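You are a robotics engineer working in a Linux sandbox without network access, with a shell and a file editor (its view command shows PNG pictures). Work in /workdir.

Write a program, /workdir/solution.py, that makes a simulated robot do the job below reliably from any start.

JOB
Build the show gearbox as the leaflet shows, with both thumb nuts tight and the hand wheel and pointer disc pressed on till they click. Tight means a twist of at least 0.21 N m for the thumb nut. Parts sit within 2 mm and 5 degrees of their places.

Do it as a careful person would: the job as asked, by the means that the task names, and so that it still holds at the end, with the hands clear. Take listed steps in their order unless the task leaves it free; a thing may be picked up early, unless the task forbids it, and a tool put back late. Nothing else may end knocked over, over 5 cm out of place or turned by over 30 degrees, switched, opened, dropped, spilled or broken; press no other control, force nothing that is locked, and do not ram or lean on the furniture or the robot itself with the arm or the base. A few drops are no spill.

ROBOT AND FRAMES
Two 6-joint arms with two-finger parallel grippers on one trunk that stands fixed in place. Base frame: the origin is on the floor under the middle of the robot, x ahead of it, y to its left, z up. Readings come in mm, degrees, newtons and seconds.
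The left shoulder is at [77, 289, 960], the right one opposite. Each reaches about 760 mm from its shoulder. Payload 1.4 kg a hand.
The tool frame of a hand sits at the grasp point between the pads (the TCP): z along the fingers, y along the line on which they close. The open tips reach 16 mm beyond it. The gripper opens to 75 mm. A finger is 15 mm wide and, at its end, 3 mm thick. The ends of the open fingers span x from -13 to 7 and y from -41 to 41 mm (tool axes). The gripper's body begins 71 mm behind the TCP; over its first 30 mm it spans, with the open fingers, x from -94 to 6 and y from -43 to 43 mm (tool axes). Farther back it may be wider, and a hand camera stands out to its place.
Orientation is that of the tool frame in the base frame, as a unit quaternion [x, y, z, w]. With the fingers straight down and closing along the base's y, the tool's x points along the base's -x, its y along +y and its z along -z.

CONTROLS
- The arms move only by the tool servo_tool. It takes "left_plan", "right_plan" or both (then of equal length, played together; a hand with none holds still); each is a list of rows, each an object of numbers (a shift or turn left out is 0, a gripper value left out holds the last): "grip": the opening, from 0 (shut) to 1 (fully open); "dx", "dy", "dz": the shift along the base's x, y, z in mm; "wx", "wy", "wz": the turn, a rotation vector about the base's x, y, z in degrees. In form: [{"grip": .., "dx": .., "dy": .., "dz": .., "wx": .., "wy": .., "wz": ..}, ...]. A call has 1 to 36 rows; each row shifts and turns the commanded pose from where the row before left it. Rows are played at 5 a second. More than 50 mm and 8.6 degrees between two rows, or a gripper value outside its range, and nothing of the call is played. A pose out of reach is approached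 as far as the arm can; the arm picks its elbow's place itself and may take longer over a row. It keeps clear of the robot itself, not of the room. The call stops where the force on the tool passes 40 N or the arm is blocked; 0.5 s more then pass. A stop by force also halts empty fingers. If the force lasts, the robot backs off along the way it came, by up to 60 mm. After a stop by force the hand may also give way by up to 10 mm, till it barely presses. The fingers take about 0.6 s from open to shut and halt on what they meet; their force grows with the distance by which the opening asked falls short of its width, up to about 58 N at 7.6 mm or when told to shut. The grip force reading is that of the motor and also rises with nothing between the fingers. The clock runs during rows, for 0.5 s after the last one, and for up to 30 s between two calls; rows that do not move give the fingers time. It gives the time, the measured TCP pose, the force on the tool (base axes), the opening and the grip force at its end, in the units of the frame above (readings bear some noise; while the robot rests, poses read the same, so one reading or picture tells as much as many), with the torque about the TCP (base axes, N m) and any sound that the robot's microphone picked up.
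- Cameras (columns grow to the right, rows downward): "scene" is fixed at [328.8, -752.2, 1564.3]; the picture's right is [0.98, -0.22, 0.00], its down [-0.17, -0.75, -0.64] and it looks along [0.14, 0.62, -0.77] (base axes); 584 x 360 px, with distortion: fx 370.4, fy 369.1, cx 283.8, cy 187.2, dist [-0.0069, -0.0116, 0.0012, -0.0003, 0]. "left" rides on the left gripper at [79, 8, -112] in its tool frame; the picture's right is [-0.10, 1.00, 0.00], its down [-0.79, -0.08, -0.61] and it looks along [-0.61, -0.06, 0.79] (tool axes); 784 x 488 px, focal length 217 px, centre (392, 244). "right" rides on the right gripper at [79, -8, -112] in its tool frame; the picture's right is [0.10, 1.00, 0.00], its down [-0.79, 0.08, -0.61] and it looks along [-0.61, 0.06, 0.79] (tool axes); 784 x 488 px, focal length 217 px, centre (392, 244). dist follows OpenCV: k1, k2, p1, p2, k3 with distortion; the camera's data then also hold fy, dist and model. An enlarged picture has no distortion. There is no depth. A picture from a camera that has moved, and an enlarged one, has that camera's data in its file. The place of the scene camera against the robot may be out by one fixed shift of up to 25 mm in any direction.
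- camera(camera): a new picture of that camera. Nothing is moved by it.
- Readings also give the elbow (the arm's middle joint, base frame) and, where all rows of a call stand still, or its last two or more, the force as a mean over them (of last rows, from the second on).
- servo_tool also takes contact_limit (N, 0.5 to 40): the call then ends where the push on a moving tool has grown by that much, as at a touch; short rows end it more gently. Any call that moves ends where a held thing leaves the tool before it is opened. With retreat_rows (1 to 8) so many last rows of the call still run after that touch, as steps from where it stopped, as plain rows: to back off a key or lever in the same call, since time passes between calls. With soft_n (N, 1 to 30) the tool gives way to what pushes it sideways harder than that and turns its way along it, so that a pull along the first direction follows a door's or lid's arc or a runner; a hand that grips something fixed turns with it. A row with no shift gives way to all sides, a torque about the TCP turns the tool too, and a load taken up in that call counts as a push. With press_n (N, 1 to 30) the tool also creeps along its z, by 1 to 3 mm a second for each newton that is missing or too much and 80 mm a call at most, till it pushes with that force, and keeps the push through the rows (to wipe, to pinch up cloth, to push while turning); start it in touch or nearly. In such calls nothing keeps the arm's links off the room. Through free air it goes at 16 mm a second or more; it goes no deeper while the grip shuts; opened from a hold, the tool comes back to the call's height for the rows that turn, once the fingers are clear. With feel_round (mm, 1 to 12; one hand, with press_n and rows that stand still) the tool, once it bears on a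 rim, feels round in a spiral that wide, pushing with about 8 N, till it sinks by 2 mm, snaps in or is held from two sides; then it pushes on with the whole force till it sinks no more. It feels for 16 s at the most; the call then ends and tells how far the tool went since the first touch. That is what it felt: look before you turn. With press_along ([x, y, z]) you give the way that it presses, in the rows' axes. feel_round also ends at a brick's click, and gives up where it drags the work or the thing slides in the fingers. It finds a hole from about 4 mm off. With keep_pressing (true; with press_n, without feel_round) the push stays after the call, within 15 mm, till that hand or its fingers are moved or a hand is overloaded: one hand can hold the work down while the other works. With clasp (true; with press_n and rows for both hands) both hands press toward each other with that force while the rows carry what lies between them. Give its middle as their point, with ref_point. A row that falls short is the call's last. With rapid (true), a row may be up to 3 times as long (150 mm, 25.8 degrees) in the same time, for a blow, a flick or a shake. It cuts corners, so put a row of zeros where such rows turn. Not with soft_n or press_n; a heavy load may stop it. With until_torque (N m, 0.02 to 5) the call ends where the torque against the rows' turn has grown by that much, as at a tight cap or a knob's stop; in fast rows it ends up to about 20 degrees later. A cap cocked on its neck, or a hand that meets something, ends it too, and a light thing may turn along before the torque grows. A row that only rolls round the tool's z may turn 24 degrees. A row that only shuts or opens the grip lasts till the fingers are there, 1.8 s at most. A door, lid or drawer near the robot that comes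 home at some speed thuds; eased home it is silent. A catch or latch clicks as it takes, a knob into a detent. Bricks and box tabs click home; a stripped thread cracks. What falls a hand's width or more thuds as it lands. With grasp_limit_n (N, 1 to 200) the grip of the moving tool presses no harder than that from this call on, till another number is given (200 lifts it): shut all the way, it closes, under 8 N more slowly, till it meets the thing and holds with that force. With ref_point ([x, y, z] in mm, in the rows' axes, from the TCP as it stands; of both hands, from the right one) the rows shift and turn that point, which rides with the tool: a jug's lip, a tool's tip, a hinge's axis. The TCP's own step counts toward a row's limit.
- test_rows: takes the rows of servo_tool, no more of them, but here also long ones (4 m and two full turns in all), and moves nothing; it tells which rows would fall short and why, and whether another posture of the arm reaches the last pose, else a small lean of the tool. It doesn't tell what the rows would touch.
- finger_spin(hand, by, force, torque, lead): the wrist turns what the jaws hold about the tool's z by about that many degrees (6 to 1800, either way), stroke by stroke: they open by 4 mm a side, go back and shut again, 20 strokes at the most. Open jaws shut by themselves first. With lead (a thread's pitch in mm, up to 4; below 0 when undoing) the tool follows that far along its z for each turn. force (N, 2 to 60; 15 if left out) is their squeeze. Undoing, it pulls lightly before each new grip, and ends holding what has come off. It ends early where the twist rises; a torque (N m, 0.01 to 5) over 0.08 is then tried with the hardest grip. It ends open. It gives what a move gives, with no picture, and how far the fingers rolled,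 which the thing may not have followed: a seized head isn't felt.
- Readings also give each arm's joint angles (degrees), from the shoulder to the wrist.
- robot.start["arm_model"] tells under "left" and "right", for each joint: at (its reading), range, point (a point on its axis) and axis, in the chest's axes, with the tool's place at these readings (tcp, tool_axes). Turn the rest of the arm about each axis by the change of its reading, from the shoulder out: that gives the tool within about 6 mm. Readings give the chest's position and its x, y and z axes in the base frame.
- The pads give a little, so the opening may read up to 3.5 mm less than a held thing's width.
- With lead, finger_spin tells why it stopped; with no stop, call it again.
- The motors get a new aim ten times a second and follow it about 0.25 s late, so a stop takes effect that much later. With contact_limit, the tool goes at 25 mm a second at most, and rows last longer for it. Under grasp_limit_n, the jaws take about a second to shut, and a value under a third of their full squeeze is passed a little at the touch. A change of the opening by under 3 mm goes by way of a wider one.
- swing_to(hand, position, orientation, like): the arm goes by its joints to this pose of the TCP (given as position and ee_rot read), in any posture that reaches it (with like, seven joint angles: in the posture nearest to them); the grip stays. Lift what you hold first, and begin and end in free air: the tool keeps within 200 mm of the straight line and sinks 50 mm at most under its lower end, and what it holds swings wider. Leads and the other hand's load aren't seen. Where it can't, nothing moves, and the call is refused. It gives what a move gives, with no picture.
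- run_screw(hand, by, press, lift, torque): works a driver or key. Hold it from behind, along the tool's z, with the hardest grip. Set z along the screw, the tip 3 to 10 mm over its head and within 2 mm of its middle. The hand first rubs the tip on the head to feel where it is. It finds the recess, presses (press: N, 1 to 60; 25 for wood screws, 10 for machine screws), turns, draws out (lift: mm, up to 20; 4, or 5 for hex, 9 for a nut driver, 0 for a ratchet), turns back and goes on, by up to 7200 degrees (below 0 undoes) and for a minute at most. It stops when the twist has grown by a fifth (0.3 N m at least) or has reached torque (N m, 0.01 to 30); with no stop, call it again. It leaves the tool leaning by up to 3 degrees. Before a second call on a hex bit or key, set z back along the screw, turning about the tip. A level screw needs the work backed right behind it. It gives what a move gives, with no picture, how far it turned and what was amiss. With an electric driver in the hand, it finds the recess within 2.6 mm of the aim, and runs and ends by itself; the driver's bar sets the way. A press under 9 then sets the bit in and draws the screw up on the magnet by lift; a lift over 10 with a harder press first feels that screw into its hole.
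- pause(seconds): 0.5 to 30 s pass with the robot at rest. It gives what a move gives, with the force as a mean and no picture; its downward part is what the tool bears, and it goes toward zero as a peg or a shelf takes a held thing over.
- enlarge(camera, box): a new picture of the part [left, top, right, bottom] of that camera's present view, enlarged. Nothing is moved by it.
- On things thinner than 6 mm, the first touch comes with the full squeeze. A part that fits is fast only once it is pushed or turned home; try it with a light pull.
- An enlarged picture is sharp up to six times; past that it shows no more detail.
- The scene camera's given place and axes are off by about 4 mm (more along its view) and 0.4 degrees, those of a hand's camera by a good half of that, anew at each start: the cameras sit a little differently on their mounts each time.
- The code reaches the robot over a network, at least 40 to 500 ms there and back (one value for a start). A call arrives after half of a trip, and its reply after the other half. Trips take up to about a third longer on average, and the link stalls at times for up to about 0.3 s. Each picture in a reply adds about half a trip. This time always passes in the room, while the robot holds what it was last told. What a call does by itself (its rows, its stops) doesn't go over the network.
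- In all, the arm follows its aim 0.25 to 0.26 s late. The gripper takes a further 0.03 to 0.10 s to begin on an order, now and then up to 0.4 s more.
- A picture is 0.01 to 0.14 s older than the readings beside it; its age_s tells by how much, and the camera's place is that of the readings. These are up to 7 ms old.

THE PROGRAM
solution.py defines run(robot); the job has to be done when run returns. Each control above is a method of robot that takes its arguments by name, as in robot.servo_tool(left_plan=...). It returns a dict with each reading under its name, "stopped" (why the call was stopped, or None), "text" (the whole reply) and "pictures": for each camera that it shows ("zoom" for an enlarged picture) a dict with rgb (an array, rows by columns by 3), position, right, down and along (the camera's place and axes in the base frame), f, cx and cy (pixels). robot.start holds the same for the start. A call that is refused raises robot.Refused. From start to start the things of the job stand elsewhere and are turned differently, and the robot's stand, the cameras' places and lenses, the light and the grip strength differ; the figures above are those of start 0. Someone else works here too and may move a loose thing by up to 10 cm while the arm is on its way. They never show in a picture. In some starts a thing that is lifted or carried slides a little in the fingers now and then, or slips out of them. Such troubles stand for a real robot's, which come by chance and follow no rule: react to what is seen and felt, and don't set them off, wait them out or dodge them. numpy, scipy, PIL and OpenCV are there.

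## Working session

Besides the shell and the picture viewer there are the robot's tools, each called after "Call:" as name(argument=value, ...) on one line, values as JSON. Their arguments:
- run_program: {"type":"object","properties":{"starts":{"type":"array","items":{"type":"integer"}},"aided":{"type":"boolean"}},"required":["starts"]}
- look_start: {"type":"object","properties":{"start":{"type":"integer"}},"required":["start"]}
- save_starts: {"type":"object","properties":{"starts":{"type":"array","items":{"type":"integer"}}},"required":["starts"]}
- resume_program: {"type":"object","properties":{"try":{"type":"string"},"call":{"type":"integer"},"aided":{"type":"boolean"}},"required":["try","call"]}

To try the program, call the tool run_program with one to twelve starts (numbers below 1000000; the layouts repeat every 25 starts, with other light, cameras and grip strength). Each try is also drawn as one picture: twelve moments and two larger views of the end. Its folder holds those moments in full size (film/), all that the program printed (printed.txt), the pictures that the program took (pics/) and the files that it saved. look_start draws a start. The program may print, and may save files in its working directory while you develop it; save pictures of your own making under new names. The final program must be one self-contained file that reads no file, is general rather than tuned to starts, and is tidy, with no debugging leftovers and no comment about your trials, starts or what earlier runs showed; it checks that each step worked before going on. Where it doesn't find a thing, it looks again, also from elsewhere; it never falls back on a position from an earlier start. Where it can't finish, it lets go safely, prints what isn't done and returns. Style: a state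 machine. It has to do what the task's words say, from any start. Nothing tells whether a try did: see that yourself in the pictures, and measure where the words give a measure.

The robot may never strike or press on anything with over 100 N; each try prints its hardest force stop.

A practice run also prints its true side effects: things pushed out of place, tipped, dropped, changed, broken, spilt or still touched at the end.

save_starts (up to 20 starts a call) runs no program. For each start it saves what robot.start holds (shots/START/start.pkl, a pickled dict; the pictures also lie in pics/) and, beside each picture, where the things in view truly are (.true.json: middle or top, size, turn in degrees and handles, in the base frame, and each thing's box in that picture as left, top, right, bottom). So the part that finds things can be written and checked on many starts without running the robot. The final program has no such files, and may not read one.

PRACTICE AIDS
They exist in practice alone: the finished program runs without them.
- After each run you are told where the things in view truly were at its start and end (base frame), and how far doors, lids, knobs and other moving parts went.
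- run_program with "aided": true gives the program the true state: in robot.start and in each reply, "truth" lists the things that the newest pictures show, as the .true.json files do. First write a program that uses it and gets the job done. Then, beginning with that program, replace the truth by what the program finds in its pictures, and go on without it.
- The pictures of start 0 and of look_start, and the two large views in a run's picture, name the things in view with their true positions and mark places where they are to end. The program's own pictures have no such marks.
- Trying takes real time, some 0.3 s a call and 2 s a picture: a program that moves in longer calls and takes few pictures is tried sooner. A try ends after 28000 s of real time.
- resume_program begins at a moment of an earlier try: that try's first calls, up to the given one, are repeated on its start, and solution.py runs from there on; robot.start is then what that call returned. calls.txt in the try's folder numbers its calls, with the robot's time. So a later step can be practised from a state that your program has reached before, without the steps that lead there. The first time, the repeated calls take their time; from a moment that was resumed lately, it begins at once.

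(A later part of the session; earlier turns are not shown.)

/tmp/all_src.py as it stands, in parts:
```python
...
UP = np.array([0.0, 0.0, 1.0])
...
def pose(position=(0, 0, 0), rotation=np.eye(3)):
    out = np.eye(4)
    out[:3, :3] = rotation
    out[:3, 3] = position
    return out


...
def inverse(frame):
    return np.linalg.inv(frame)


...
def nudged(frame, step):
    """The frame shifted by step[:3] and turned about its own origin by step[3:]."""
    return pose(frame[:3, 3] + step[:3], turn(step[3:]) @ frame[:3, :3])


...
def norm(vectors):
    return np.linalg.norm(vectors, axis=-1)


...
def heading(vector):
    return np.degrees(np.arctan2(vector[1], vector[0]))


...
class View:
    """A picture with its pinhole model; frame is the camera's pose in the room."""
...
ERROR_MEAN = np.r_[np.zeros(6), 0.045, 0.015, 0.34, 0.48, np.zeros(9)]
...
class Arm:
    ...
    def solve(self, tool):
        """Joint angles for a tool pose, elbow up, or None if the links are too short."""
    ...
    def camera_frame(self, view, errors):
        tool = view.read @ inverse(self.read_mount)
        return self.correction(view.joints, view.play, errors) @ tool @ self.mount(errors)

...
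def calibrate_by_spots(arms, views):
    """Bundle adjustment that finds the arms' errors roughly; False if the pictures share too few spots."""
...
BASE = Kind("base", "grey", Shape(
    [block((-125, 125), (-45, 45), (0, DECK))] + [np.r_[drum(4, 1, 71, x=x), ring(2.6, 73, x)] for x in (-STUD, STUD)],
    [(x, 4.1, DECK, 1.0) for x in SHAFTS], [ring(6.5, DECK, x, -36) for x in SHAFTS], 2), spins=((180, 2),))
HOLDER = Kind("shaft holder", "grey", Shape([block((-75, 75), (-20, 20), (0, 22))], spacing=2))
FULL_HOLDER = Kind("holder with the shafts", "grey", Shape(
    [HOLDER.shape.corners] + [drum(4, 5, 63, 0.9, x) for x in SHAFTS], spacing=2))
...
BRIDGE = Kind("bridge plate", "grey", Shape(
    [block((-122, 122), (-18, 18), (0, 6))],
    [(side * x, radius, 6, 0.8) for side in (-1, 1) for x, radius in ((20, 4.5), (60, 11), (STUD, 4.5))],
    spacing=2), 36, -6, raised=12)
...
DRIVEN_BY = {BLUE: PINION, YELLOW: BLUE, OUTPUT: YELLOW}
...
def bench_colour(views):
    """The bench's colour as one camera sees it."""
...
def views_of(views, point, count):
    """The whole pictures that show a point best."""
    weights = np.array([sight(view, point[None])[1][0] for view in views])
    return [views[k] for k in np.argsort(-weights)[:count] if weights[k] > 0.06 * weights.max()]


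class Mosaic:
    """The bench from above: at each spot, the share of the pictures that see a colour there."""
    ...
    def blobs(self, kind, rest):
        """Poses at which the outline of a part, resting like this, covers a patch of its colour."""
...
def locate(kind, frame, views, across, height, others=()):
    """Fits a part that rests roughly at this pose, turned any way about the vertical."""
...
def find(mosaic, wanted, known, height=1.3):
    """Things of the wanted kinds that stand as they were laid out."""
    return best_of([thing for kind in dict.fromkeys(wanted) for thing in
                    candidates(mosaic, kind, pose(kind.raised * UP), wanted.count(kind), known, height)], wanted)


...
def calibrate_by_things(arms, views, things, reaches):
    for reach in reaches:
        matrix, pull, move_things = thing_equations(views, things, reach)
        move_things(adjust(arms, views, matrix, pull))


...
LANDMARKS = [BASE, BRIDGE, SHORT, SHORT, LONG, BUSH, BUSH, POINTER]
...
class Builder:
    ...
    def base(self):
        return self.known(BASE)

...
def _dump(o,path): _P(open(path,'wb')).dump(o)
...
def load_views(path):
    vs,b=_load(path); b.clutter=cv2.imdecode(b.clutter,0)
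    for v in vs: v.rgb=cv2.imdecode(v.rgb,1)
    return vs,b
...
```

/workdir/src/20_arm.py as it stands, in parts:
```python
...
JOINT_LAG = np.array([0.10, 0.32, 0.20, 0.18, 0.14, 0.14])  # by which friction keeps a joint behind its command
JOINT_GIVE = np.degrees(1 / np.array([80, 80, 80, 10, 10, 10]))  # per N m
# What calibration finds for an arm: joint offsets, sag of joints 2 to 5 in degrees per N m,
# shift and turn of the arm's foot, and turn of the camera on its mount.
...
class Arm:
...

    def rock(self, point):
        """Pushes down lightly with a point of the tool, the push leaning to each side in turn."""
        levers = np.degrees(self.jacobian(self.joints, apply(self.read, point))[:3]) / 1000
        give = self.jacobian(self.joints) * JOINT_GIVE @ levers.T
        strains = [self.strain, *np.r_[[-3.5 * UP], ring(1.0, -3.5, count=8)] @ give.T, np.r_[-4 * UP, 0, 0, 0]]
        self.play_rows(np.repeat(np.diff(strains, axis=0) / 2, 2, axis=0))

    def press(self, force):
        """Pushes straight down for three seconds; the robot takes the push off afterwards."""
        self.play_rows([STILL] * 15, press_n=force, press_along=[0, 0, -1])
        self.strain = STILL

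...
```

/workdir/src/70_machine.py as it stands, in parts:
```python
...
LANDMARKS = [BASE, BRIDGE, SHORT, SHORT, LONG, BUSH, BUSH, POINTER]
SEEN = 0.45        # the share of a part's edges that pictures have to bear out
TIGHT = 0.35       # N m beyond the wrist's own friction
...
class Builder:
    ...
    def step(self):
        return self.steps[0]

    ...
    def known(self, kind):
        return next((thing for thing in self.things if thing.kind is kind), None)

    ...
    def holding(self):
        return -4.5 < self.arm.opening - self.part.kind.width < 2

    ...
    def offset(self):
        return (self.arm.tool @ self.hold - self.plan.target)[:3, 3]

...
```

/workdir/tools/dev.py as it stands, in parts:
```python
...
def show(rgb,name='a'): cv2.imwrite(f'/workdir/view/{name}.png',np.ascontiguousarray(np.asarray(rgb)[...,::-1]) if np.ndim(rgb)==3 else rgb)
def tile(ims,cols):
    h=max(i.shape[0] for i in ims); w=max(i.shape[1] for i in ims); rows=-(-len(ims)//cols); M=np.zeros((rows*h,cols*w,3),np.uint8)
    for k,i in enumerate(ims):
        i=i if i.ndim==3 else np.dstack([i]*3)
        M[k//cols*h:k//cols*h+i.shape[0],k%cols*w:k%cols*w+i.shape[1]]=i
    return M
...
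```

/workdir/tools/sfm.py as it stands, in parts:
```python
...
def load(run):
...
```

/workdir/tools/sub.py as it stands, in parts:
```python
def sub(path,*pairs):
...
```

```bash
cd /workdir && sed -n 291,530p src/70_machine.py
```

```text
            return self.give_up_grasp()
        hold = inverse(arm.tool) @ part.frame  # dev
        arm.grip(0)
        note("grasp", arm.opening, arm.reply[arm.side + "_grasp_force"], arm.force, difference(inverse(arm.tool) @ part.frame, hold))  # dev
        if not self.holding():
            return self.lost
        hold = inverse(arm.tool) @ part.frame
        self.hold = shifted(hold, [0, -apply(hold, part.kind.tips * UP)[1], 0])
        if self.plan.to_seat:
            self.plan.target = self.seat(self.spin_of(self.plan.target))
        return self.insert if self.plan.to_seat and self.on_axis(part.frame) else self.carry

    def carry(self):
        arm = self.arm
        arrived = arm.rise(26, stride=7) and self.go_above(arm, self.tool_for(self.depth()))
        note("carried", arm.opening, arm.force, self.offset())  # dev
        if not self.holding():
            return self.lost
        return self.align if arrived else self.setback("the way with it is barred", self.put_aside)

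    def lost(self):
        self.let_go()
        self.things.remove(self.part)
        return self.setback("it isn't in the fingers", self.survey)

    # Putting it in.

    def depth(self):
        return self.step.entry - self.step.seat if self.plan.to_seat else 0.0

    def tool_for(self, height):
        """The tool pose that holds the part at this height above its target."""
        return shifted(self.plan.target, height * UP) @ inverse(self.hold)

    def offset(self):
        return (self.arm.tool @ self.hold - self.plan.target)[:3, 3]

    def register(self, views, hand):
        """Where these views of one camera show the base."""
        base, pivot = self.base, [self.step.x, 0, self.step.entry]
        hiding = in_the_way([thing for thing in self.things if thing is not base], hand)
        fit = search(BASE.shape, [base.frame], views, box_grid(1, 4, 0), hiding, 0.7)
        fit = refine(BASE.shape, fit.frame, views, spread(1.3, 0.6, 0.12, 0.3), hiding, standing(base.frame), pivot,
                     (2, 1.2, 0.7, 0.4), discord=0.01)
        note("register", views[0].arm.side, apply(fit.frame, pivot) - apply(base.frame, pivot), difference(fit.frame, base.frame)[3:], fit.support)  # dev
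        return fit.frame if fit.support > 0.35 else base.frame

    def inspect(self):
        """Pictures of the part from both hands, set true against the base, and what may hide the part in them."""
        arm, box = self.arm, self.part.box(12)
        whole, close = arm.look(), arm.look(box)
        across = self.idle_arm.look(np.r_[self.base.box(5), box])
        keep_views([whole, close, across], self, f"in{_D.n:04d}")  # dev
        hand = hand_bodies(close.tool, arm.opening)
        self.shift_assembly(self.register([whole, close], hand))
        across.frame = self.base.frame @ inverse(self.register([across], hand)) @ across.frame
        return [close, across], in_the_way(self.others, hand)

    def align(self):
        """Measures how the part sits in the fingers, where it may have slid or swung."""
        part, shape = self.part, self.part.kind.shape
        part.frame = self.arm.tool @ self.hold
        views, hiding = self.inspect()
        tool, pivot = views[0].tool, apply(inverse(self.hold), PAD)
        expected = tool @ self.hold
        near = search(shape, [expected], views, box_grid(0.6, 1.8, 1.8), hiding).frame
        fit = refine(shape, near, views, spread(0.8, 1.0, 0.7, 2), hiding, expected, pivot)
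        first = fit  # dev
        for reach in (3, 6, 12):
            swung = [tool @ turn_about(PAD, swing) @ self.hold for swing in grid(([0, 3, 0], 2 * reach // 3))]
            far = search(shape, swung, views, grid((tool[:3, 0], reach), (tool[:3, 2], reach)), hiding, 0.5).frame
            slid = refine(shape, far, views, spread(2, 2, 3, 3), hiding, pivot=pivot, reaches=(2, 1.2, 0.7, 0.4))
            if slid.support > fit.support + 0.04 and slid.evidence > 1.05 * fit.evidence:
                fit = slid
        note("in hand", difference(first.frame, expected), first.support, "slid", difference(fit.frame, expected), fit.support)  # dev
        sketch("hand", views, [(shape, fit.frame), (BASE.shape, self.base.frame)], hiding)  # dev
        if fit.support < 0.8 * SEEN:
            return self.setback("not made out in the fingers", self.put_aside)
        self.hold = inverse(tool) @ fit.frame
        if not self.plan.to_seat:
            return self.set_down
        self.plan.target = self.seat(self.spin_of(fit.frame))
        return self.insert

    def lower(self, line):
        """Lowers the held part toward a tool pose till it bears on something; gives its height then."""
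        arm = self.arm
        arm.strain = STILL
        while (height := self.offset()[2]) > -8 and not arm.bearing and self.holding():
            if not arm.steer(line, 5.5 if height > self.depth() - 3 else np.clip(height - 6, 5, 14)):
                break
            note("down", self.offset(), arm.force, arm.strain[:3])  # dev
        note("lowered", self.offset()[2], self.depth())  # dev
        return self.offset()[2]

    def insert(self):
        """Feeds the part onto its pin or into its hole; where it catches, it is rocked, or lifted and tried again."""
        arm, foot, depth = self.arm, self.hold[:3, 3], self.depth()
        height, home = min(depth, self.offset()[2]), 4 if self.step.action == "press on" else 2
        for attempt, angle in enumerate((0, 0, 4, -4) if self.part.kind in DRIVEN_BY else (0, 0, 0)):
            line = turn_about(self.plan.target[:3, 3], angle * UP) @ self.tool_for(height + 3.5)
            if attempt:
                arm.rise(14, stride=7)
            if height >= home:
                arm.home_in(line, foot, 0.9)
            height = self.lower(line)
            if home <= height < depth + 3 and self.holding():
                arm.rock(foot)
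                note("rocked", self.offset(), arm.force)  # dev
                height = self.lower(line)
            if not self.holding():
                return self.release
            astray = height >= depth + 3 or norm(self.offset()[:2]) > 6
            if height < home and not astray:
                return self.press_on if self.step.action == "press on" else self.release
            arm.relax()
            if astray:
                break
        if height < depth - 5 and not astray and self.setbacks % 2:
            return self.release
        self.withdraw()
        return self.setback("it doesn't go in", self.align)

    def press_on(self):
        """Presses the part onto its sleeve, harder and harder, till it clicks."""
        arm = self.arm
        arm.clicked = False
        for force in (12, 20, 30):
            arm.press(force)
            note("press", force, self.offset(), arm.force, lean_of(arm.tool @ self.hold))  # dev
            if arm.clicked:
                break
        self.fastened = True
        return self.release

    def release(self):
        self.part.frame = self.arm.tool @ self.hold
        self.let_go()
        return self.verify

    def tighten(self):
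        """Runs a nut down its stud, stroke by stroke, till it stands against a firm twist."""
        self.part = nut = min((thing for thing in self.things if thing.kind is NUT and thing.placed),
                              key=lambda thing: norm(thing.middle - self.seat()[:3, 3]))
        self.arm, poses = self.planner(nut).stroke(self.seat())
        arm, gap, drags = self.arm, max(nut.frame[2, 3] - self.seat()[2, 3], 0), []
        note("strokes", arm.side, len(poses), np.array(hand_angles(poses[0])), gap)  # dev
        self.park(self.idle_arm)
        if len(poses) < 4 or not self.go_above(arm, poses[0], NUT.width + 12):
            return self.setback("no hand can turn it", self.survey)
        lead = THREAD_PITCH * (arm.yaw_at(poses[0]) - arm.yaw_at(poses[-1])) / 360
        for k in range(int((gap + 1.5) / lead)):
            stroke = [shifted(tool, max(gap - k * lead, 1) * UP) for tool in poses]
            if k:
                arm.relax()
                arm.grip(NUT.width + 12)
                arm.move(*(tool for tool in stroke[::-1] if arm.yaw_at(tool) > arm.yaw_at(arm.tool)), swing=8.5)
            arm.home_in(stroke[0], PAD, 2.0)
            arm.grip(0)
            arm.strain = STILL
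            if not self.holding():
                break
            if arm.move(*(shifted(tool, -2 * UP) for tool in stroke[1:]), swing=8.5, until_torque=0.2):
                drags.append(arm.twist)
                note("stroke", k, arm.twist, arm.force, arm.strain)  # dev
            elif self.resists(TIGHT + (np.clip(np.median(drags), 0, 0.25) if drags else 0.1), stroke[-1]):
                self.fastened = True
                break
        nut.frame = self.seat()
        self.let_go()
        return self.verify

    def resists(self, twist, end):
        """Turns the held nut on slowly, toward the end of the stroke; True once it has stood twice against this twist."""
        arm, firm = self.arm, 0
        for _ in range(min(int(arm.yaw_at(arm.tool) - arm.yaw_at(end)) // 3, 14)):
            arm.move(turn_about(self.part.middle, (-0.5 if arm.twist > twist else -3) * UP) @ arm.tool, settle=2)
            note("twist", arm.twist, twist, arm.strain[5], arm.yaw_at(arm.tool))  # dev
            firm = firm + 1 if arm.twist > twist else 0
            if firm == 2:
                return True
        return False

    def verify(self):
        """Looks whether the part sits at its place now that it is let go."""
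        part, shape = self.part, self.part.kind.shape
        part.placed, part.frame = True, self.place(self.step, self.spin_of(part.frame))
        views, hiding = self.inspect()
        heights = np.arange(0, self.step.entry - self.step.seat, 0.5)[:, None] * UP
        fit = search(shape, [part.frame], views, heights, hiding)
        fit = refine(shape, fit.frame, views, spread(0.6, 1, 0.7, 4), hiding, reaches=(1.6, 1.2, 0.7, 0.4))
        gap = fit.frame[2, 3] - part.frame[2, 3]
        note("verify", difference(fit.frame, part.frame), fit.support)  # dev
        sketch("verify", views, [(shape, fit.frame)], hiding)  # dev
        part.frame = fit.frame
        if fit.support > SEEN and gap < 1.8 and (self.fastened or self.step.action == "fit"):
            self.steps, self.setbacks, self.fastened = self.steps[1:], 0, False
            return self.choose
        part.placed = self.step.action == "tighten"
        if fit.support > SEEN or part.placed:
            return self.setback("not home yet", self.choose)
        self.things.remove(part)
        return self.setback("not at its place", self.survey)

    # Putting things aside, and the end.

    def set_down(self):
        arm = self.arm
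        arm.home_in(self.tool_for(5), PAD, 3.0)
        self.lower(arm.tool)
        if not self.holding():
            return self.lost
        self.part.frame = shifted(self.plan.target, self.offset() * [1, 1, 0])
        self.let_go()
        return self.choose

    def put_aside(self):
        """Sets whatever the hand holds down on a free spot of the bench, or else where it came from."""
        if self.hold is None:
            return self.choose
        planner = self.planner(self.part)
        plan = planner.delivery(self.arm, self.hold, sum(planner.stops(self.plan.source), []), 50)
        self.plan = replace(self.plan, target=plan.target if plan.arm else self.plan.source, to_seat=False)
        self.go_above(self.arm, self.tool_for(0))
        return self.set_down

    def finish(self):
        self.park(self.arm)
        self.park(self.idle_arm)
        left = ", ".join(f"{step.action} the {step.kind.name}" for step in self.steps)
        print(f"Not done: {left}." if left else "The gearbox is built.")
```

```bash
cd /workdir && cat tools/sub.py tools/dev.py tools/devrun.py; ls runs | tail -30; ls cache; du -sh runs; df -h /workdir | tail -1
```

```text
def sub(path,*pairs):
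    path='/workdir/'+path; s=open(path).read()
    for a,b in pairs:
        if isinstance(a,tuple):
            i=s.index(a[0]); j=s.index(a[1],i) if a[1] else len(s); s=s[:i]+b+s[j:]
        else:
            assert a in s,a; s=s.replace(a,b)
    open(path,'w').write(s)
"""offline helpers: exec(open('/workdir/tools/dev.py').read())"""
import pickle, glob, os, sys, types, time, json
_src=''.join(open(f).read()+'\n\n' for f in sorted(glob.glob('/workdir/src/*.py')))
_src+=open('/workdir/tools/devrun.py').read()+'\nnote=print\n'
open('/tmp/all_src.py','w').write(_src)
exec(compile(_src,'/tmp/all_src.py','exec'))
np.set_printoptions(precision=2,suppress=True,linewidth=200)
def read_log(run,pics=True):
    out=[]; f=open(f'/workdir/runs/{run}/log.pkl','rb')
    while True:
        try: out.append(pickle.load(f))
        except Exception: break
    files=sorted([f for f in glob.glob(f'/workdir/runs/{run}/pics/*.png') if not os.path.basename(f).startswith('000_')],key=lambda f:int(os.path.basename(f).split('_')[0]))
    for n,k,r in out:
        for c,p in r.get('pictures',{}).items():
            if n=='start': p['rgb']=cv2.imdecode(np.frombuffer(p['rgb'],np.uint8),1)
            elif files:
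                p['file']=files.pop(0)
                if pics: p['rgb']=cv2.imread(p['file'])[...,::-1]
    return out
def survey_views(run):
    log=read_log(run); robot=types.SimpleNamespace(start=log[0][2]); arms=[Arm(robot,s) for s in ('left','right')]; V=[]; truth={}
    for n,k,r in log:
        for t in r.get('truth',[]): truth[(t['name'],tuple(t['centre']))]=t
        for a in arms:
            if 'left_position' in r: a.update(r)
            if a.side in r['pictures'] or (n=='enlarge' and k['camera']==a.side):
                v=View(r['pictures'].get(a.side) or r['pictures']['zoom']); v.arm,v.joints,v.play,v.opening=a,a.joints,a.play,a.opening; v.frame=a.camera_frame(v,a.errors); V.append(v)
    return arms,V,list(truth.values())
def show(rgb,name='a'): cv2.imwrite(f'/workdir/view/{name}.png',np.ascontiguousarray(np.asarray(rgb)[...,::-1]) if np.ndim(rgb)==3 else rgb)
def tile(ims,cols):
    h=max(i.shape[0] for i in ims); w=max(i.shape[1] for i in ims); rows=-(-len(ims)//cols); M=np.zeros((rows*h,cols*w,3),np.uint8)
    for k,i in enumerate(ims):
        i=i if i.ndim==3 else np.dstack([i]*3)
        M[k//cols*h:k//cols*h+i.shape[0],k%cols*w:k%cols*w+i.shape[1]]=i
    return M
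def overlay(view,items,k=1,others=(),crop=None):
    I=cv2.resize(view.rgb,None,fx=k,fy=k,interpolation=cv2.INTER_CUBIC); allp=[]
    for n,(shape,frame) in enumerate(items):
        c=Contour(view,shape,frame,others,most=900); px=c.drawn(frame)[0]; allp.append(px)
        for p in px: cv2.circle(I,tuple(int(round(((a+.5)*k-.5)*16)) for a in p),12,[(255,0,255),(0,255,0),(255,255,0),(0,255,255)][n%4],-1,cv2.LINE_AA,4)
    if crop is not None and len(allp[0]):
        p=allp[0]*k; lo=np.maximum(p.min(0)-crop,0).astype(int); hi=(p.max(0)+crop).astype(int); I=I[lo[1]:hi[1],lo[0]:hi[0]]
    return np.ascontiguousarray(I[::-1,::-1])
def fitbox(I,w,h):
    s=min(w/I.shape[1],h/I.shape[0]); return cv2.resize(I,None,fx=s,fy=s,interpolation=cv2.INTER_AREA)
KINDS={k.name:k for k in list(globals().values()) if isinstance(k,Kind)}
def load_det(s):
    arms,A,truth,T=pickle.load(open(f'/workdir/cache/det{s}.pkl','rb')); return arms,A,truth,[Thing(KINDS[n],f) for n,f in T]
# ---- dev harness
import copy, pickle as _pickle, time as _time, os as _os, sys as _sys, types as _types, re as _re
np.set_printoptions(precision=2,suppress=True,linewidth=300)
_D=_types.SimpleNamespace(f=None,n=0,t0=_time.time(),k=0,stop=None,time=0)
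def note(*a):
    if _D.f is None: _D.f=open('notes.txt','w')
    print(f'[{_D.n} {_time.time()-_D.t0:.0f}s]',*[round(float(x),2) if isinstance(x,(float,np.floating)) else x for x in a],file=_D.f,flush=True)
_STD=_re.compile(r"(time|(left|right)_(position|ee_rot|contact_force|mean force|torque|opening|grasp_force|joint angles|elbow)|chest \w+|(left|right) joints allow.*|stops so far|taken|[\d.]+ times; it.*|truth):?( |$)")
def sound(r): return ' | '.join(l for l in r['text'].splitlines() if not _STD.match(l)).replace("the force on the tool changed by as much as was asked; the commanded pose now lies on the row's line, as far along as the tool got",'contact')[:600]
class Counter:
    def __init__(s,robot): s.robot=robot; s.start=robot.start; s.Refused=robot.Refused
    def __getattr__(s,name):
        def f(**k):
            _D.n+=1; r=getattr(s.robot,name)(**k)
            if name not in('camera','enlarge') and (r.get('stopped') or sound(r)): note('  !',name,'STOP' if r.get('stopped') else '',sound(r))
            if 'truth' in r: _D.truth=r['truth']
            return r
        return f
def _named(): return {**{k.name:k for k in globals().values() if isinstance(k,Kind)},**{n:c for n,c in globals().items() if isinstance(c,type) and c.__module__==Builder.__module__}}
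class _P(_pickle.Pickler):
    def persistent_id(s,o):
        if isinstance(o,Kind): return o.name
        if isinstance(o,Counter): return 'robot'
        if isinstance(o,type) and o.__module__==Builder.__module__: return o.__name__
def _load(path,robot=None):
    class U(_pickle.Unpickler):
        def persistent_load(s,i): return robot if i=='robot' else _named()[i]
    return U(open(path,'rb')).load()
def _dump(o,path): _P(open(path,'wb')).dump(o)
class _Stop(BaseException): pass
def checkpoint(b):
    k=len(STEPS)-len(b.steps); note('=== step',k)
    if not _os.path.exists(f'ck{k}.pkl'): _dump((_D.n,b),f'ck{k}.pkl')
    if _D.stop is not None and k>=_D.stop: raise _Stop
    if EXTRA.get('skip') and b.steps and b.steps[0].action=='tighten': b.steps=b.steps[1:]
def sketch(name,views,items,hiding):
    ims=[]
    for v in views:
        I=v.rgb.copy()
        for n,(shape,frame) in enumerate(items):
            hid=[h for h in hiding(v) if h[0] is not BASE.shape or shape is not BASE.shape]
            for p in Contour(v,shape,frame,hid,most=400).drawn(frame)[0]: cv2.circle(I,tuple(int(round(a*16)) for a in p),10,[(255,0,255),(0,255,0)][n>0],-1,cv2.LINE_AA,4)
        ims.append(I[::-1,::-1,::-1])
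    cv2.imwrite(f'sk{_D.n:04d}_{name}.jpg',np.hstack(ims),[1,88])
    if name=='hover': keep_views(views,_D.b,f'sk{_D.n:04d}_{name}')
def keep_views(views,b,name=None):
    vs=[copy.copy(v) for v in views]; b=copy.copy(b); b.clutter=cv2.imencode('.png',b.clutter)[1]
    for v in vs: v.cache={}; v.rgb=cv2.imencode('.png',v.rgb)[1]
    _dump((vs,b),(name or f'sv{_D.n:04d}')+'.pkl')
def load_views(path):
    vs,b=_load(path); b.clutter=cv2.imdecode(b.clutter,0)
    for v in vs: v.rgb=cv2.imdecode(v.rgb,1)
    return vs,b
def run(robot):
    robot=Counter(robot); _D.stop=STOP; _D.keep=False
    if RESUME:
        _D.n,b=_load(RESUME,robot); b.steps=list(STEPS[len(STEPS)-len(b.steps):]); state=b.choose
        fresh=Builder(_types.SimpleNamespace(start=_pickle.load(open('/workdir/shots/0/start.pkl','rb'))))
        for o,f in zip([b]+b.arms,[fresh]+fresh.arms):
            for k,v in f.__dict__.items(): o.__dict__.setdefault(k,v)
    else:
        b=Builder(robot); state=b.survey
    _D.b=b
    for a in b.arms: a.lens.rgb=None
    try:
        while state:
            note('--',state.__name__); state=state()
            if _time.time()-_D.t0>EXTRA.get('limit',9000): note('TIME UP'); break
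    except _Stop: pass
    except Exception:
        import traceback; note('CRASH',traceback.format_exc()); print('CRASH')
    print('steps done',len(STEPS)-len(b.steps),'real',round(_time.time()-_D.t0),'cpu',round(_time.process_time()),'MB',__import__('resource').getrusage(0).ru_maxrss//1024)
019_start1
019_start10
019_start3
019_start4
019_start5
019_start6
019_start7
019_start8
019_start9
020_start3
021_start11
021_start12
021_start13
021_start14
021_start15
021_start16
021_start17
021_start4
021_start6
021_start7
022_start100
022_start101
022_start102
022_start103
022_start105
022_start108
022_start109
022_start110
022_start113
022_start116
cal0.pkl
cal1.pkl
cal2.pkl
cal2c.pkl
cal4.pkl
cal5.pkl
cal7.pkl
cal9.pkl
det0.pkl
det1.pkl
det2c.pkl
det4.pkl
det5.pkl
det7.pkl
det9.pkl
7.9G	runs
/dev/vda        252G  9.8G   72G  13% /
```

```bash
cd /workdir && cat > /tmp/e.py <<'EOF'
exec(open('/workdir/tools/sub.py').read())
sub('src/20_arm.py',("JOINT_GIVE = np.degrees(1 / np.array([80, 80, 80, 10, 10, 10]))  # per N m\n",""),(("    def rock(","    def press("),""))
sub('src/70_machine.py',(('        """Feeds the part onto its pin','            if attempt:\n'),'''        """Feeds the part onto its pin or into its hole; where it catches, it is lifted and tried a little aside."""
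        arm, foot, depth = self.arm, self.hold[:3, 3], self.depth()
        height, home = min(depth, self.offset()[2]), 4 if self.step.action == "press on" else 2
        for attempt, (x, y, spin) in enumerate(PECKS):
            peck = np.array([x, y, height + 3.5, 0, 0, spin * (self.part.kind in DRIVEN_BY)])
            line = nudged(self.plan.target, peck) @ inverse(self.hold)
'''),(("            if home <= height < depth + 3 and self.holding():","            if not self.holding():\n                return self.release"),""),
("SEEN = 0.45 ","PECKS = ((0, 0, 0), (0, 0, 0), (1.1, 0, 4), (-0.55, 0.95, -4), (-0.55, -0.95, 0))  # x, y and a gear's spin\nSEEN = 0.45 "))
EOF
python3 /tmp/e.py
cat > /tmp/t.py <<'EOF'
exec(open('/workdir/tools/dev.py').read())
note=lambda *a:0
for run in sys.argv[1:]:
    f=sorted(glob.glob(f'runs/{run}/sv*.pkl'))[0]
    vs,b=load_views(f)
    m=Mosaic(vs,17)
    lab,n=ndimage.label(m.shares['bench']>0.5); big=lab==np.argmax(np.bincount(lab.ravel())[1:])+1
    hull=cv2.fillConvexPoly(np.zeros(m.SIZE,np.uint8),cv2.convexHull(np.argwhere(big)[:,::-1].copy()),1)
    out=[]
    for kind,true in ((BASE,b.base),(BRIDGE,b.known(BRIDGE)),(FULL_HOLDER,b.known(HOLDER))):
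        bl=m.blobs(kind,pose(kind.raised*UP))
        def rank(bl): 
            k=next((k for k,(fr,s) in enumerate(bl) if norm((fr-true.frame)[:2,3])<15),None)
            return k,None if k is None else round(float(bl[k][1]),2),len(bl)
        b2=[(fr,s) for fr,s in bl if hull[tuple(np.int32((fr[:2,3]-m.CORNER)/2))]]
        out.append((rank(bl),rank(b2)))
    p=np.argwhere(big)*2+m.CORNER
    print(run,out,p.min(0),p.max(0),flush=True)
EOF
export OMP_NUM_THREADS=1; (python3 /tmp/t.py 021_start{4,6,7,11,12,13,14,15,16,17} > /tmp/a.txt &  python3 /tmp/t.py 022_start{100,101,102,103,105,108,109,110,113,116} > /tmp/b.txt; wait); cat /tmp/a.txt /tmp/b.txt
```

```text
021_start4 [((0, 0.9, 88), (0, 0.9, 40)), ((0, 0.94, 78), (0, 0.94, 45)), ((3, 0.75, 79), (3, 0.75, 43))] [ 218. -598.] [808. 638.]
021_start6 [((0, 0.76, 60), (0, 0.76, 34)), ((0, 0.92, 49), (0, 0.92, 31)), ((1, 0.83, 58), (1, 0.83, 40))] [ 278. -560.] [808. 638.]
021_start7 [((0, 0.9, 83), (0, 0.9, 32)), ((0, 0.91, 59), (0, 0.91, 33)), ((1, 0.8, 74), (1, 0.8, 44))] [ 226. -504.] [808. 638.]
021_start11 [((0, 0.87, 78), (0, 0.87, 27)), ((0, 0.93, 60), (0, 0.93, 34)), ((0, 0.86, 74), (0, 0.86, 45))] [ 232. -550.] [808. 638.]
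021_start12 [((3, 0.47, 57), (3, 0.47, 33)), ((0, 0.91, 63), (0, 0.91, 37)), ((3, 0.72, 58), (3, 0.72, 36))] [ 268. -556.] [808. 638.]
021_start13 [((0, 0.91, 55), (0, 0.91, 28)), ((0, 0.93, 65), (0, 0.93, 32)), ((0, 0.86, 79), (0, 0.86, 39))] [ 168. -502.] [808. 638.]
021_start14 [((0, 0.86, 85), (0, 0.86, 31)), ((0, 0.9, 71), (0, 0.9, 43)), ((1, 0.8, 78), (1, 0.8, 47))] [ 240. -598.] [808. 638.]
021_start15 [((0, 0.87, 78), (0, 0.87, 30)), ((0, 0.93, 65), (0, 0.93, 38)), ((5, 0.69, 76), (5, 0.69, 45))] [ 240. -556.] [808. 638.]
021_start16 [((0, 0.9, 61), (0, 0.9, 20)), ((0, 0.94, 46), (0, 0.94, 27)), ((1, 0.84, 67), (1, 0.84, 39))] [ 222. -500.] [808. 638.]
021_start17 [((2, 0.48, 69), (2, 0.48, 27)), ((0, 0.94, 52), (0, 0.94, 33)), ((0, 0.83, 59), (0, 0.83, 35))] [ 228. -550.] [808. 638.]
022_start100 [((0, 0.88, 81), (0, 0.88, 37)), ((0, 0.94, 70), (0, 0.94, 44)), ((2, 0.81, 74), (2, 0.81, 48))] [ 222. -600.] [808. 638.]
022_start101 [((0, 0.88, 109), (0, 0.88, 40)), ((0, 0.94, 65), (0, 0.94, 36)), ((2, 0.81, 80), (2, 0.81, 51))] [ 228. -648.] [808. 638.]
022_start102 [((0, 0.61, 83), (0, 0.61, 32)), ((1, 0.92, 69), (1, 0.92, 37)), ((1, 0.8, 79), (1, 0.8, 39))] [ 238. -560.] [808. 638.]
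022_start103 [((0, 0.86, 67), (0, 0.86, 29)), ((0, 0.92, 54), (0, 0.92, 31)), ((1, 0.89, 56), (1, 0.89, 38))] [ 226. -514.] [808. 638.]
022_start105 [((0, 0.91, 84), (0, 0.91, 37)), ((0, 0.92, 82), (0, 0.92, 42)), ((1, 0.83, 109), (1, 0.83, 67))] [ 186. -646.] [808. 638.]
022_start108 [((0, 0.91, 81), (0, 0.91, 33)), ((0, 0.93, 57), (0, 0.93, 33)), ((1, 0.83, 67), (1, 0.83, 41))] [ 232. -506.] [808. 638.]
022_start109 [((0, 0.9, 174), (0, 0.9, 34)), ((0, 0.92, 94), (0, 0.92, 35)), ((3, 0.79, 134), (3, 0.79, 48))] [ 224. -646.] [808. 638.]
022_start110 [((0, 0.85, 81), (0, 0.85, 36)), ((0, 0.91, 56), (0, 0.91, 28)), ((0, 0.78, 76), (0, 0.78, 39))] [ 220. -552.] [808. 638.]
022_start113 [((2, 0.69, 44), (0, 0.69, 23)), ((0, 0.93, 57), (0, 0.93, 31)), ((0, 0.84, 72), (0, 0.84, 37))] [ 168. -502.] [808. 638.]
022_start116 [((0, 0.86, 76), (0, 0.86, 21)), ((0, 0.94, 50), (0, 0.94, 27)), ((0, 0.82, 72), (0, 0.82, 38))] [ 222. -500.] [808. 638.]
```

```bash
cd /workdir && head -30 runs/022_start103/notes.txt | cut -c1-200; grep -n "SETBACK" runs/022_start103/notes.txt | head; ls runs/022_start103 | head -30; ls runs/022_start103/pics | head -20; head -c 600 runs/022_start103/calls.txt; cat runs/022_start103/pics/001_left.json
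```

```text
[0 0s] -- survey
[60 304s]   candidate bush [ 381.81 -282.03  745.22] 0.34 1.32
[60 304s]   candidate pointer disc [ 468.89 -259.3   746.82] 0.17 1.23
[60 304s]   candidate long spacer [308.2  116.84 753.  ] 0.6 1.22
[60 304s]   candidate bush [ 593.01 -228.97  742.13] 0.45 1.21
[60 304s]   candidate bridge plate [299.71 -67.18 755.46] 0.38 1.2
[60 304s]   candidate short spacer [366.49 220.07 746.08] 0.35 1.17
[60 304s]   candidate short spacer [484.41 198.86 744.49] 0.19 1.16
[60 304s]   candidate short spacer [308.32 117.27 756.53] 0.2 0.98
[60 371s]   candidate holder with the shafts [551.09 192.38 770.77] 0.18 1.27
[60 371s]   candidate bridge plate [302.87 -66.17 755.45] 0.36 1.22
[60 371s]   candidate holder with the shafts [328.19 641.2  769.79] 0.64 0.85
[60 410s]   candidate bush [ 385.55 -281.15  746.78] 0.32 1.32
[60 410s]   candidate bush [ 597.4  -227.78  746.64] 0.11 1.26
[60 410s]   candidate hand wheel [ 609.74 -310.91  759.99] 1.37 1.25
[60 410s]   candidate pillar [ 296.28 -306.53  759.18] 0.05 1.24
[60 410s]   candidate pointer disc [ 472.81 -258.25  749.69] 0.62 1.23
[60 410s]   candidate long spacer [311.07 118.18 752.6 ] 0.24 1.22
[60 410s]   candidate output gear [ 305.67 -423.62  759.49] 0.09 1.21
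[60 410s]   candidate blue double gear [ 401.85 -415.76  752.47] 0.3 1.2
[60 410s]   candidate short spacer [487.71 200.86 746.38] 0.12 1.2
[60 410s]   candidate pillar [565.74  10.77 758.42] 0.38 1.19
[60 410s]   candidate yellow double gear [411.81 291.33 751.88] 0.43 1.19
[60 410s]   candidate thumb nut [662.66 119.63 746.46] 0.7 1.19
[60 410s]   candidate short spacer [369.23 221.78 746.3 ] 0.23 1.18
[60 410s]   candidate thumb nut [ 665.23 -380.2   746.67] 0.95 1.15
[60 410s]   candidate input pinion [593.65 320.49 772.15] 0.14 1.04
[60 410s]   candidate thumb nut [588.94 320.03 745.89] 0.48 0.82
[60 410s]   candidate pillar [423.89 641.36 759.97] 0.22 0.73
[60 410s] SETBACK shaft the base and the kit aren't made out
30:[60 410s] SETBACK shaft the base and the kit aren't made out
146:[183 730s] SETBACK shaft it isn't in the fingers
199:[265 914s] SETBACK shaft no grasp reaches it
205:[316 1042s] SETBACK shaft no grasp reaches it
211:[366 1166s] SETBACK shaft no grasp reaches it
217:[416 1302s] SETBACK shaft no grasp reaches it
223:[466 1437s] SETBACK shaft no grasp reaches it
calls.txt
ck0.pkl
ck1.pkl
ck2.pkl
ck3.pkl
film
film.png
in0131.pkl
in0143.pkl
in0156.pkl
in0168.pkl
in0247.pkl
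in0265.pkl
notes.txt
pics
printed.txt
sk0120_hover.jpg
sk0120_hover.pkl
sk0131_hand.jpg
sk0143_verify.jpg
sk0146_hover.jpg
sk0146_hover.pkl
sk0156_hand.jpg
sk0168_verify.jpg
sk0170_hover.jpg
sk0170_hover.pkl
sk0237_hover.jpg
sk0237_hover.pkl
sk0247_hand.jpg
sk0265_verify.jpg
000_left.json
000_left.png
000_right.json
000_right.png
000_scene.json
000_scene.png
005_left.json
005_left.png
008_left.json
008_left.png
010_left.json
010_left.png
011_zoom.json
011_zoom.png
014_left.json
014_left.png
016_left.json
016_left.png
019_left.json
019_left.png
1 3.5 s servo_tool
2 8.3 s servo_tool
3 11.3 s servo_tool
4 11.6 s camera
5 14.3 s servo_tool
6 14.5 s camera
7 18.5 s servo_tool
8 18.7 s camera
9 19.1 s enlarge
10 22.0 s servo_tool
11 22.2 s camera
12 25.2 s servo_tool
13 25.4 s camera
14 30.2 s servo_tool
15 30.5 s camera
16 30.9 s enlarge
17 35.8 s servo_tool
18 36.0 s camera
19 39.0 s servo_tool
20 39.2 s camera
21 42.9 s servo_tool
22 43.2 s camera
23 43.5 s enlarge
24 48.1 s servo_tool
25 48.3 s camera
26 51.8 s servo_tool
27 52.1 s camera
28 55.1 s servo_tool
29 55.3 s camera
30 55.7 s enlarge
31 62.1 s servo_tool
32 66.0 s servo_toolcat: runs/022_start103/pics/001_left.json: No such file or directory
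```

```bash
cd /workdir && cat >> tools/dev.py <<'EOF'
def pic_views(run,b,first=0,count=24):
    """whole hand-camera views from the pics folder, with the builder's calibration"""
    fs=sorted([f for f in glob.glob(f'/workdir/runs/{run}/pics/*.png') if not os.path.basename(f).startswith('000_') and 'zoom' not in f],key=lambda f:int(os.path.basename(f).split('_')[0]))[first:first+count]; V=[]
    for f in fs:
        p=json.load(open(f[:-4]+'.json')); p['rgb']=cv2.imread(f)[...,::-1]; a=b.arms['right' in os.path.basename(f)]; v=View(p)
        v.arm,v.joints,v.play,v.opening=a,a.solve(v.read@inverse(a.read_mount)),np.zeros(6),75.; v.frame=a.camera_frame(v,a.errors); V.append(v)
    return V
EOF
cat > /tmp/t.py <<'EOF'
exec(open('/workdir/tools/dev.py').read())
run='022_start103'
vs,b=load_views(sorted(glob.glob(f'runs/{run}/sv*.pkl'))[0])
V=pic_views(run,b); ims=[]
for W in (V,vs):
    for a in b.arms: a.bench_colour=bench_colour([v for v in W if v.arm is a]); print(a.bench_colour)
    m=Mosaic(W,17); bl=m.blobs(BASE,pose())
    print(b.base.frame[:3,3],heading(b.base.frame[:3,0]),[(k,fr[:3,3],heading(fr[:3,0]),s) for k,(fr,s) in enumerate(bl) if norm((fr-b.base.frame)[:2,3])<60])
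    for fr,s in bl[:3]:
        f=locate(BASE,fr,views_of(W,fr[:3,3],12),10,1.3); print(fr[:3,3],s,f.frame[:3,3],f.support)
    ims+=[np.uint8(255*np.dstack([m.shares['grey'],m.bare,m.bare*0]))[::-1,::-1]]
show(tile(ims,2))
EOF
python3 /tmp/t.py
```

```text
[111. 125. 144.]
[128. 144. 162.]
[450.47 -46.17 739.92] -90.55516797347835 [(0, array([448., -48., 740.]), np.float64(90.0), np.float32(0.8590085))]
[448. -48. 740.] 0.8590085 [450.78 -46.57 739.71] 0.7631427265269901
[504. 634. 740.] 0.5776891 [498.11 642.75 741.09] 0.22629946237158435
[ 808. -302.  740.] 0.5296162 [ 812.69 -298.1   738.74] 0.3118970090666087
[111. 125. 143.]
[128. 144. 162.]
[450.47 -46.17 739.92] -90.55516797347835 [(0, array([448., -48., 740.]), np.float64(90.0), np.float32(0.85619646))]
[448. -48. 740.] 0.85619646 [450.47 -46.12 739.87] 0.7843009187295623
[ 808. -302.  740.] 0.56768906 [ 806.01 -298.93  741.44] 0.3077534660810687
[504. 628. 740.] 0.51806885 [497.66 628.9  740.85] 0.2262540193099378
```

View /workdir/view/a.png

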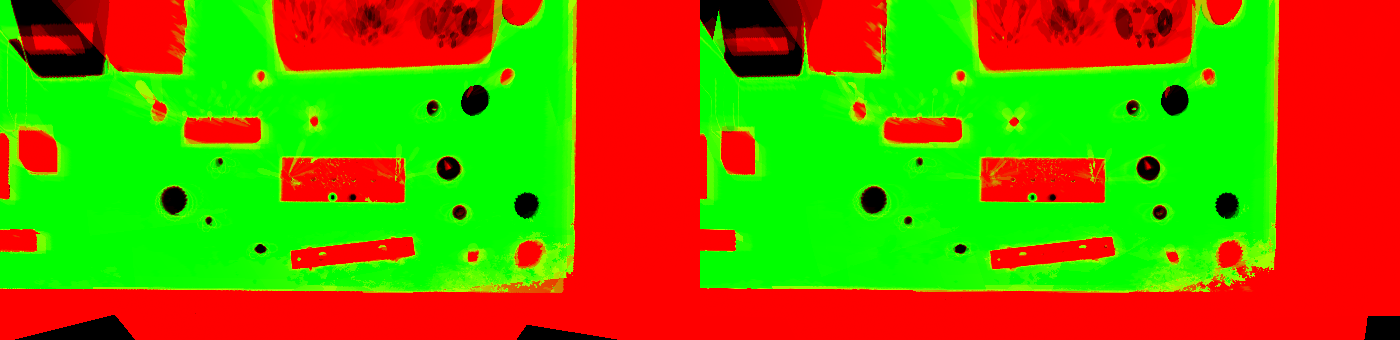

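```bash
cd /workdir && cat > /tmp/t.py <<'EOF'
exec(open('/workdir/tools/dev.py').read())
run='022_start103'
vs,b=load_views(sorted(glob.glob(f'runs/{run}/sv*.pkl'))[0]); true=b.base.frame; E=[a.errors for a in b.arms]
for a in b.arms: a.errors=ERROR_MEAN.copy()
V=pic_views(run,b)
for a in b.arms: a.bench_colour=bench_colour([v for v in V if v.arm is a]); print(a.bench_colour)
calibrate_by_spots(b.arms,V)
for a,e in zip(b.arms,E): print(a.errors-e)
_dump((V,b),'/tmp/c103.pkl')
def test(h,H):
    m=Mosaic(V,h); bl=m.blobs(BASE,pose())
    print([(k,fr[:3,3],heading(fr[:3,0]),s) for k,(fr,s) in enumerate(bl) if norm((fr-true)[:2,3])<60])
    for fr,s in bl[:3]:
        f=locate(BASE,fr,views_of(V,fr[:3,3],12),10,H); print(fr[:3,3],s,f.frame[:3,3],f.support)
test(12,9)
calibrate_by_things(b.arms, V, find(Mosaic(V, 12), LANDMARKS, [], 9), (4, 3, 2, 1.2))
test(17,1.3)
EOF
time python3 /tmp/t.py
```

```text
[111. 125. 144.]
[128. 142. 158.]
[ 0.07 -0.42  0.17  0.09 -0.08 -0.08  0.01  0.    0.03 -0.02 -0.29 -1.28  3.51  0.1   0.92 -0.   -0.03 -0.02 -0.07]
[ 0.   -0.25  0.14 -0.11 -0.13 -0.03  0.01 -0.    0.04  0.04 -1.75 -0.82  3.55  0.08  0.95  0.    0.08  0.03  0.05]
[(71, array([444., -48., 740.]), np.float64(90.0), np.float32(0.2081313))]
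[502. 634. 740.] 0.58103204 [506.06 639.84 728.7 ] 0.22944607424990662
[502. 636. 740.] 0.58103204 [505.86 639.3  728.92] 0.22607062730833016
[502. 638. 740.] 0.58103204 [506.08 639.9  728.61] 0.2314036750226279
  candidate bush [ 381.   -281.08  745.42] 0.37307677240047965 1.316659061669338
  candidate pointer disc [ 468.01 -258.27  747.03] 0.1619538694288852 1.2368119215692672
  candidate long spacer [306.76 117.47 753.48] 0.6465670031683433 1.2237616956246078
  candidate bush [ 592.12 -227.98  742.1 ] 0.47961600942074456 1.2146749653899263
  candidate bridge plate [298.57 -66.45 755.71] 0.38787095853438713 1.2080563267245732
  candidate short spacer [482.99 199.55 744.8 ] 0.19558867094402865 1.1764729487229362
  candidate short spacer [365.12 220.56 746.41] 0.34713692883951813 1.167162154647396
  candidate short spacer [306.73 117.17 755.66] 0.1381396295701748 0.9350558225057222
[(71, array([446., -48., 740.]), np.float64(90.0), np.float32(0.20945045))]
[502. 632. 740.] 0.5722224 [495.82 642.74 740.94] 0.22322782845506262
[ 808. -302.  740.] 0.5436649 [ 811.43 -295.56  738.7 ] 0.3126654952323078
[792.  44. 740.] 0.48122033 [787.14  43.74 741.76] 0.2986834953438939
real	0m45.365s
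user	1m11.649s
sys	0m0.797s
```

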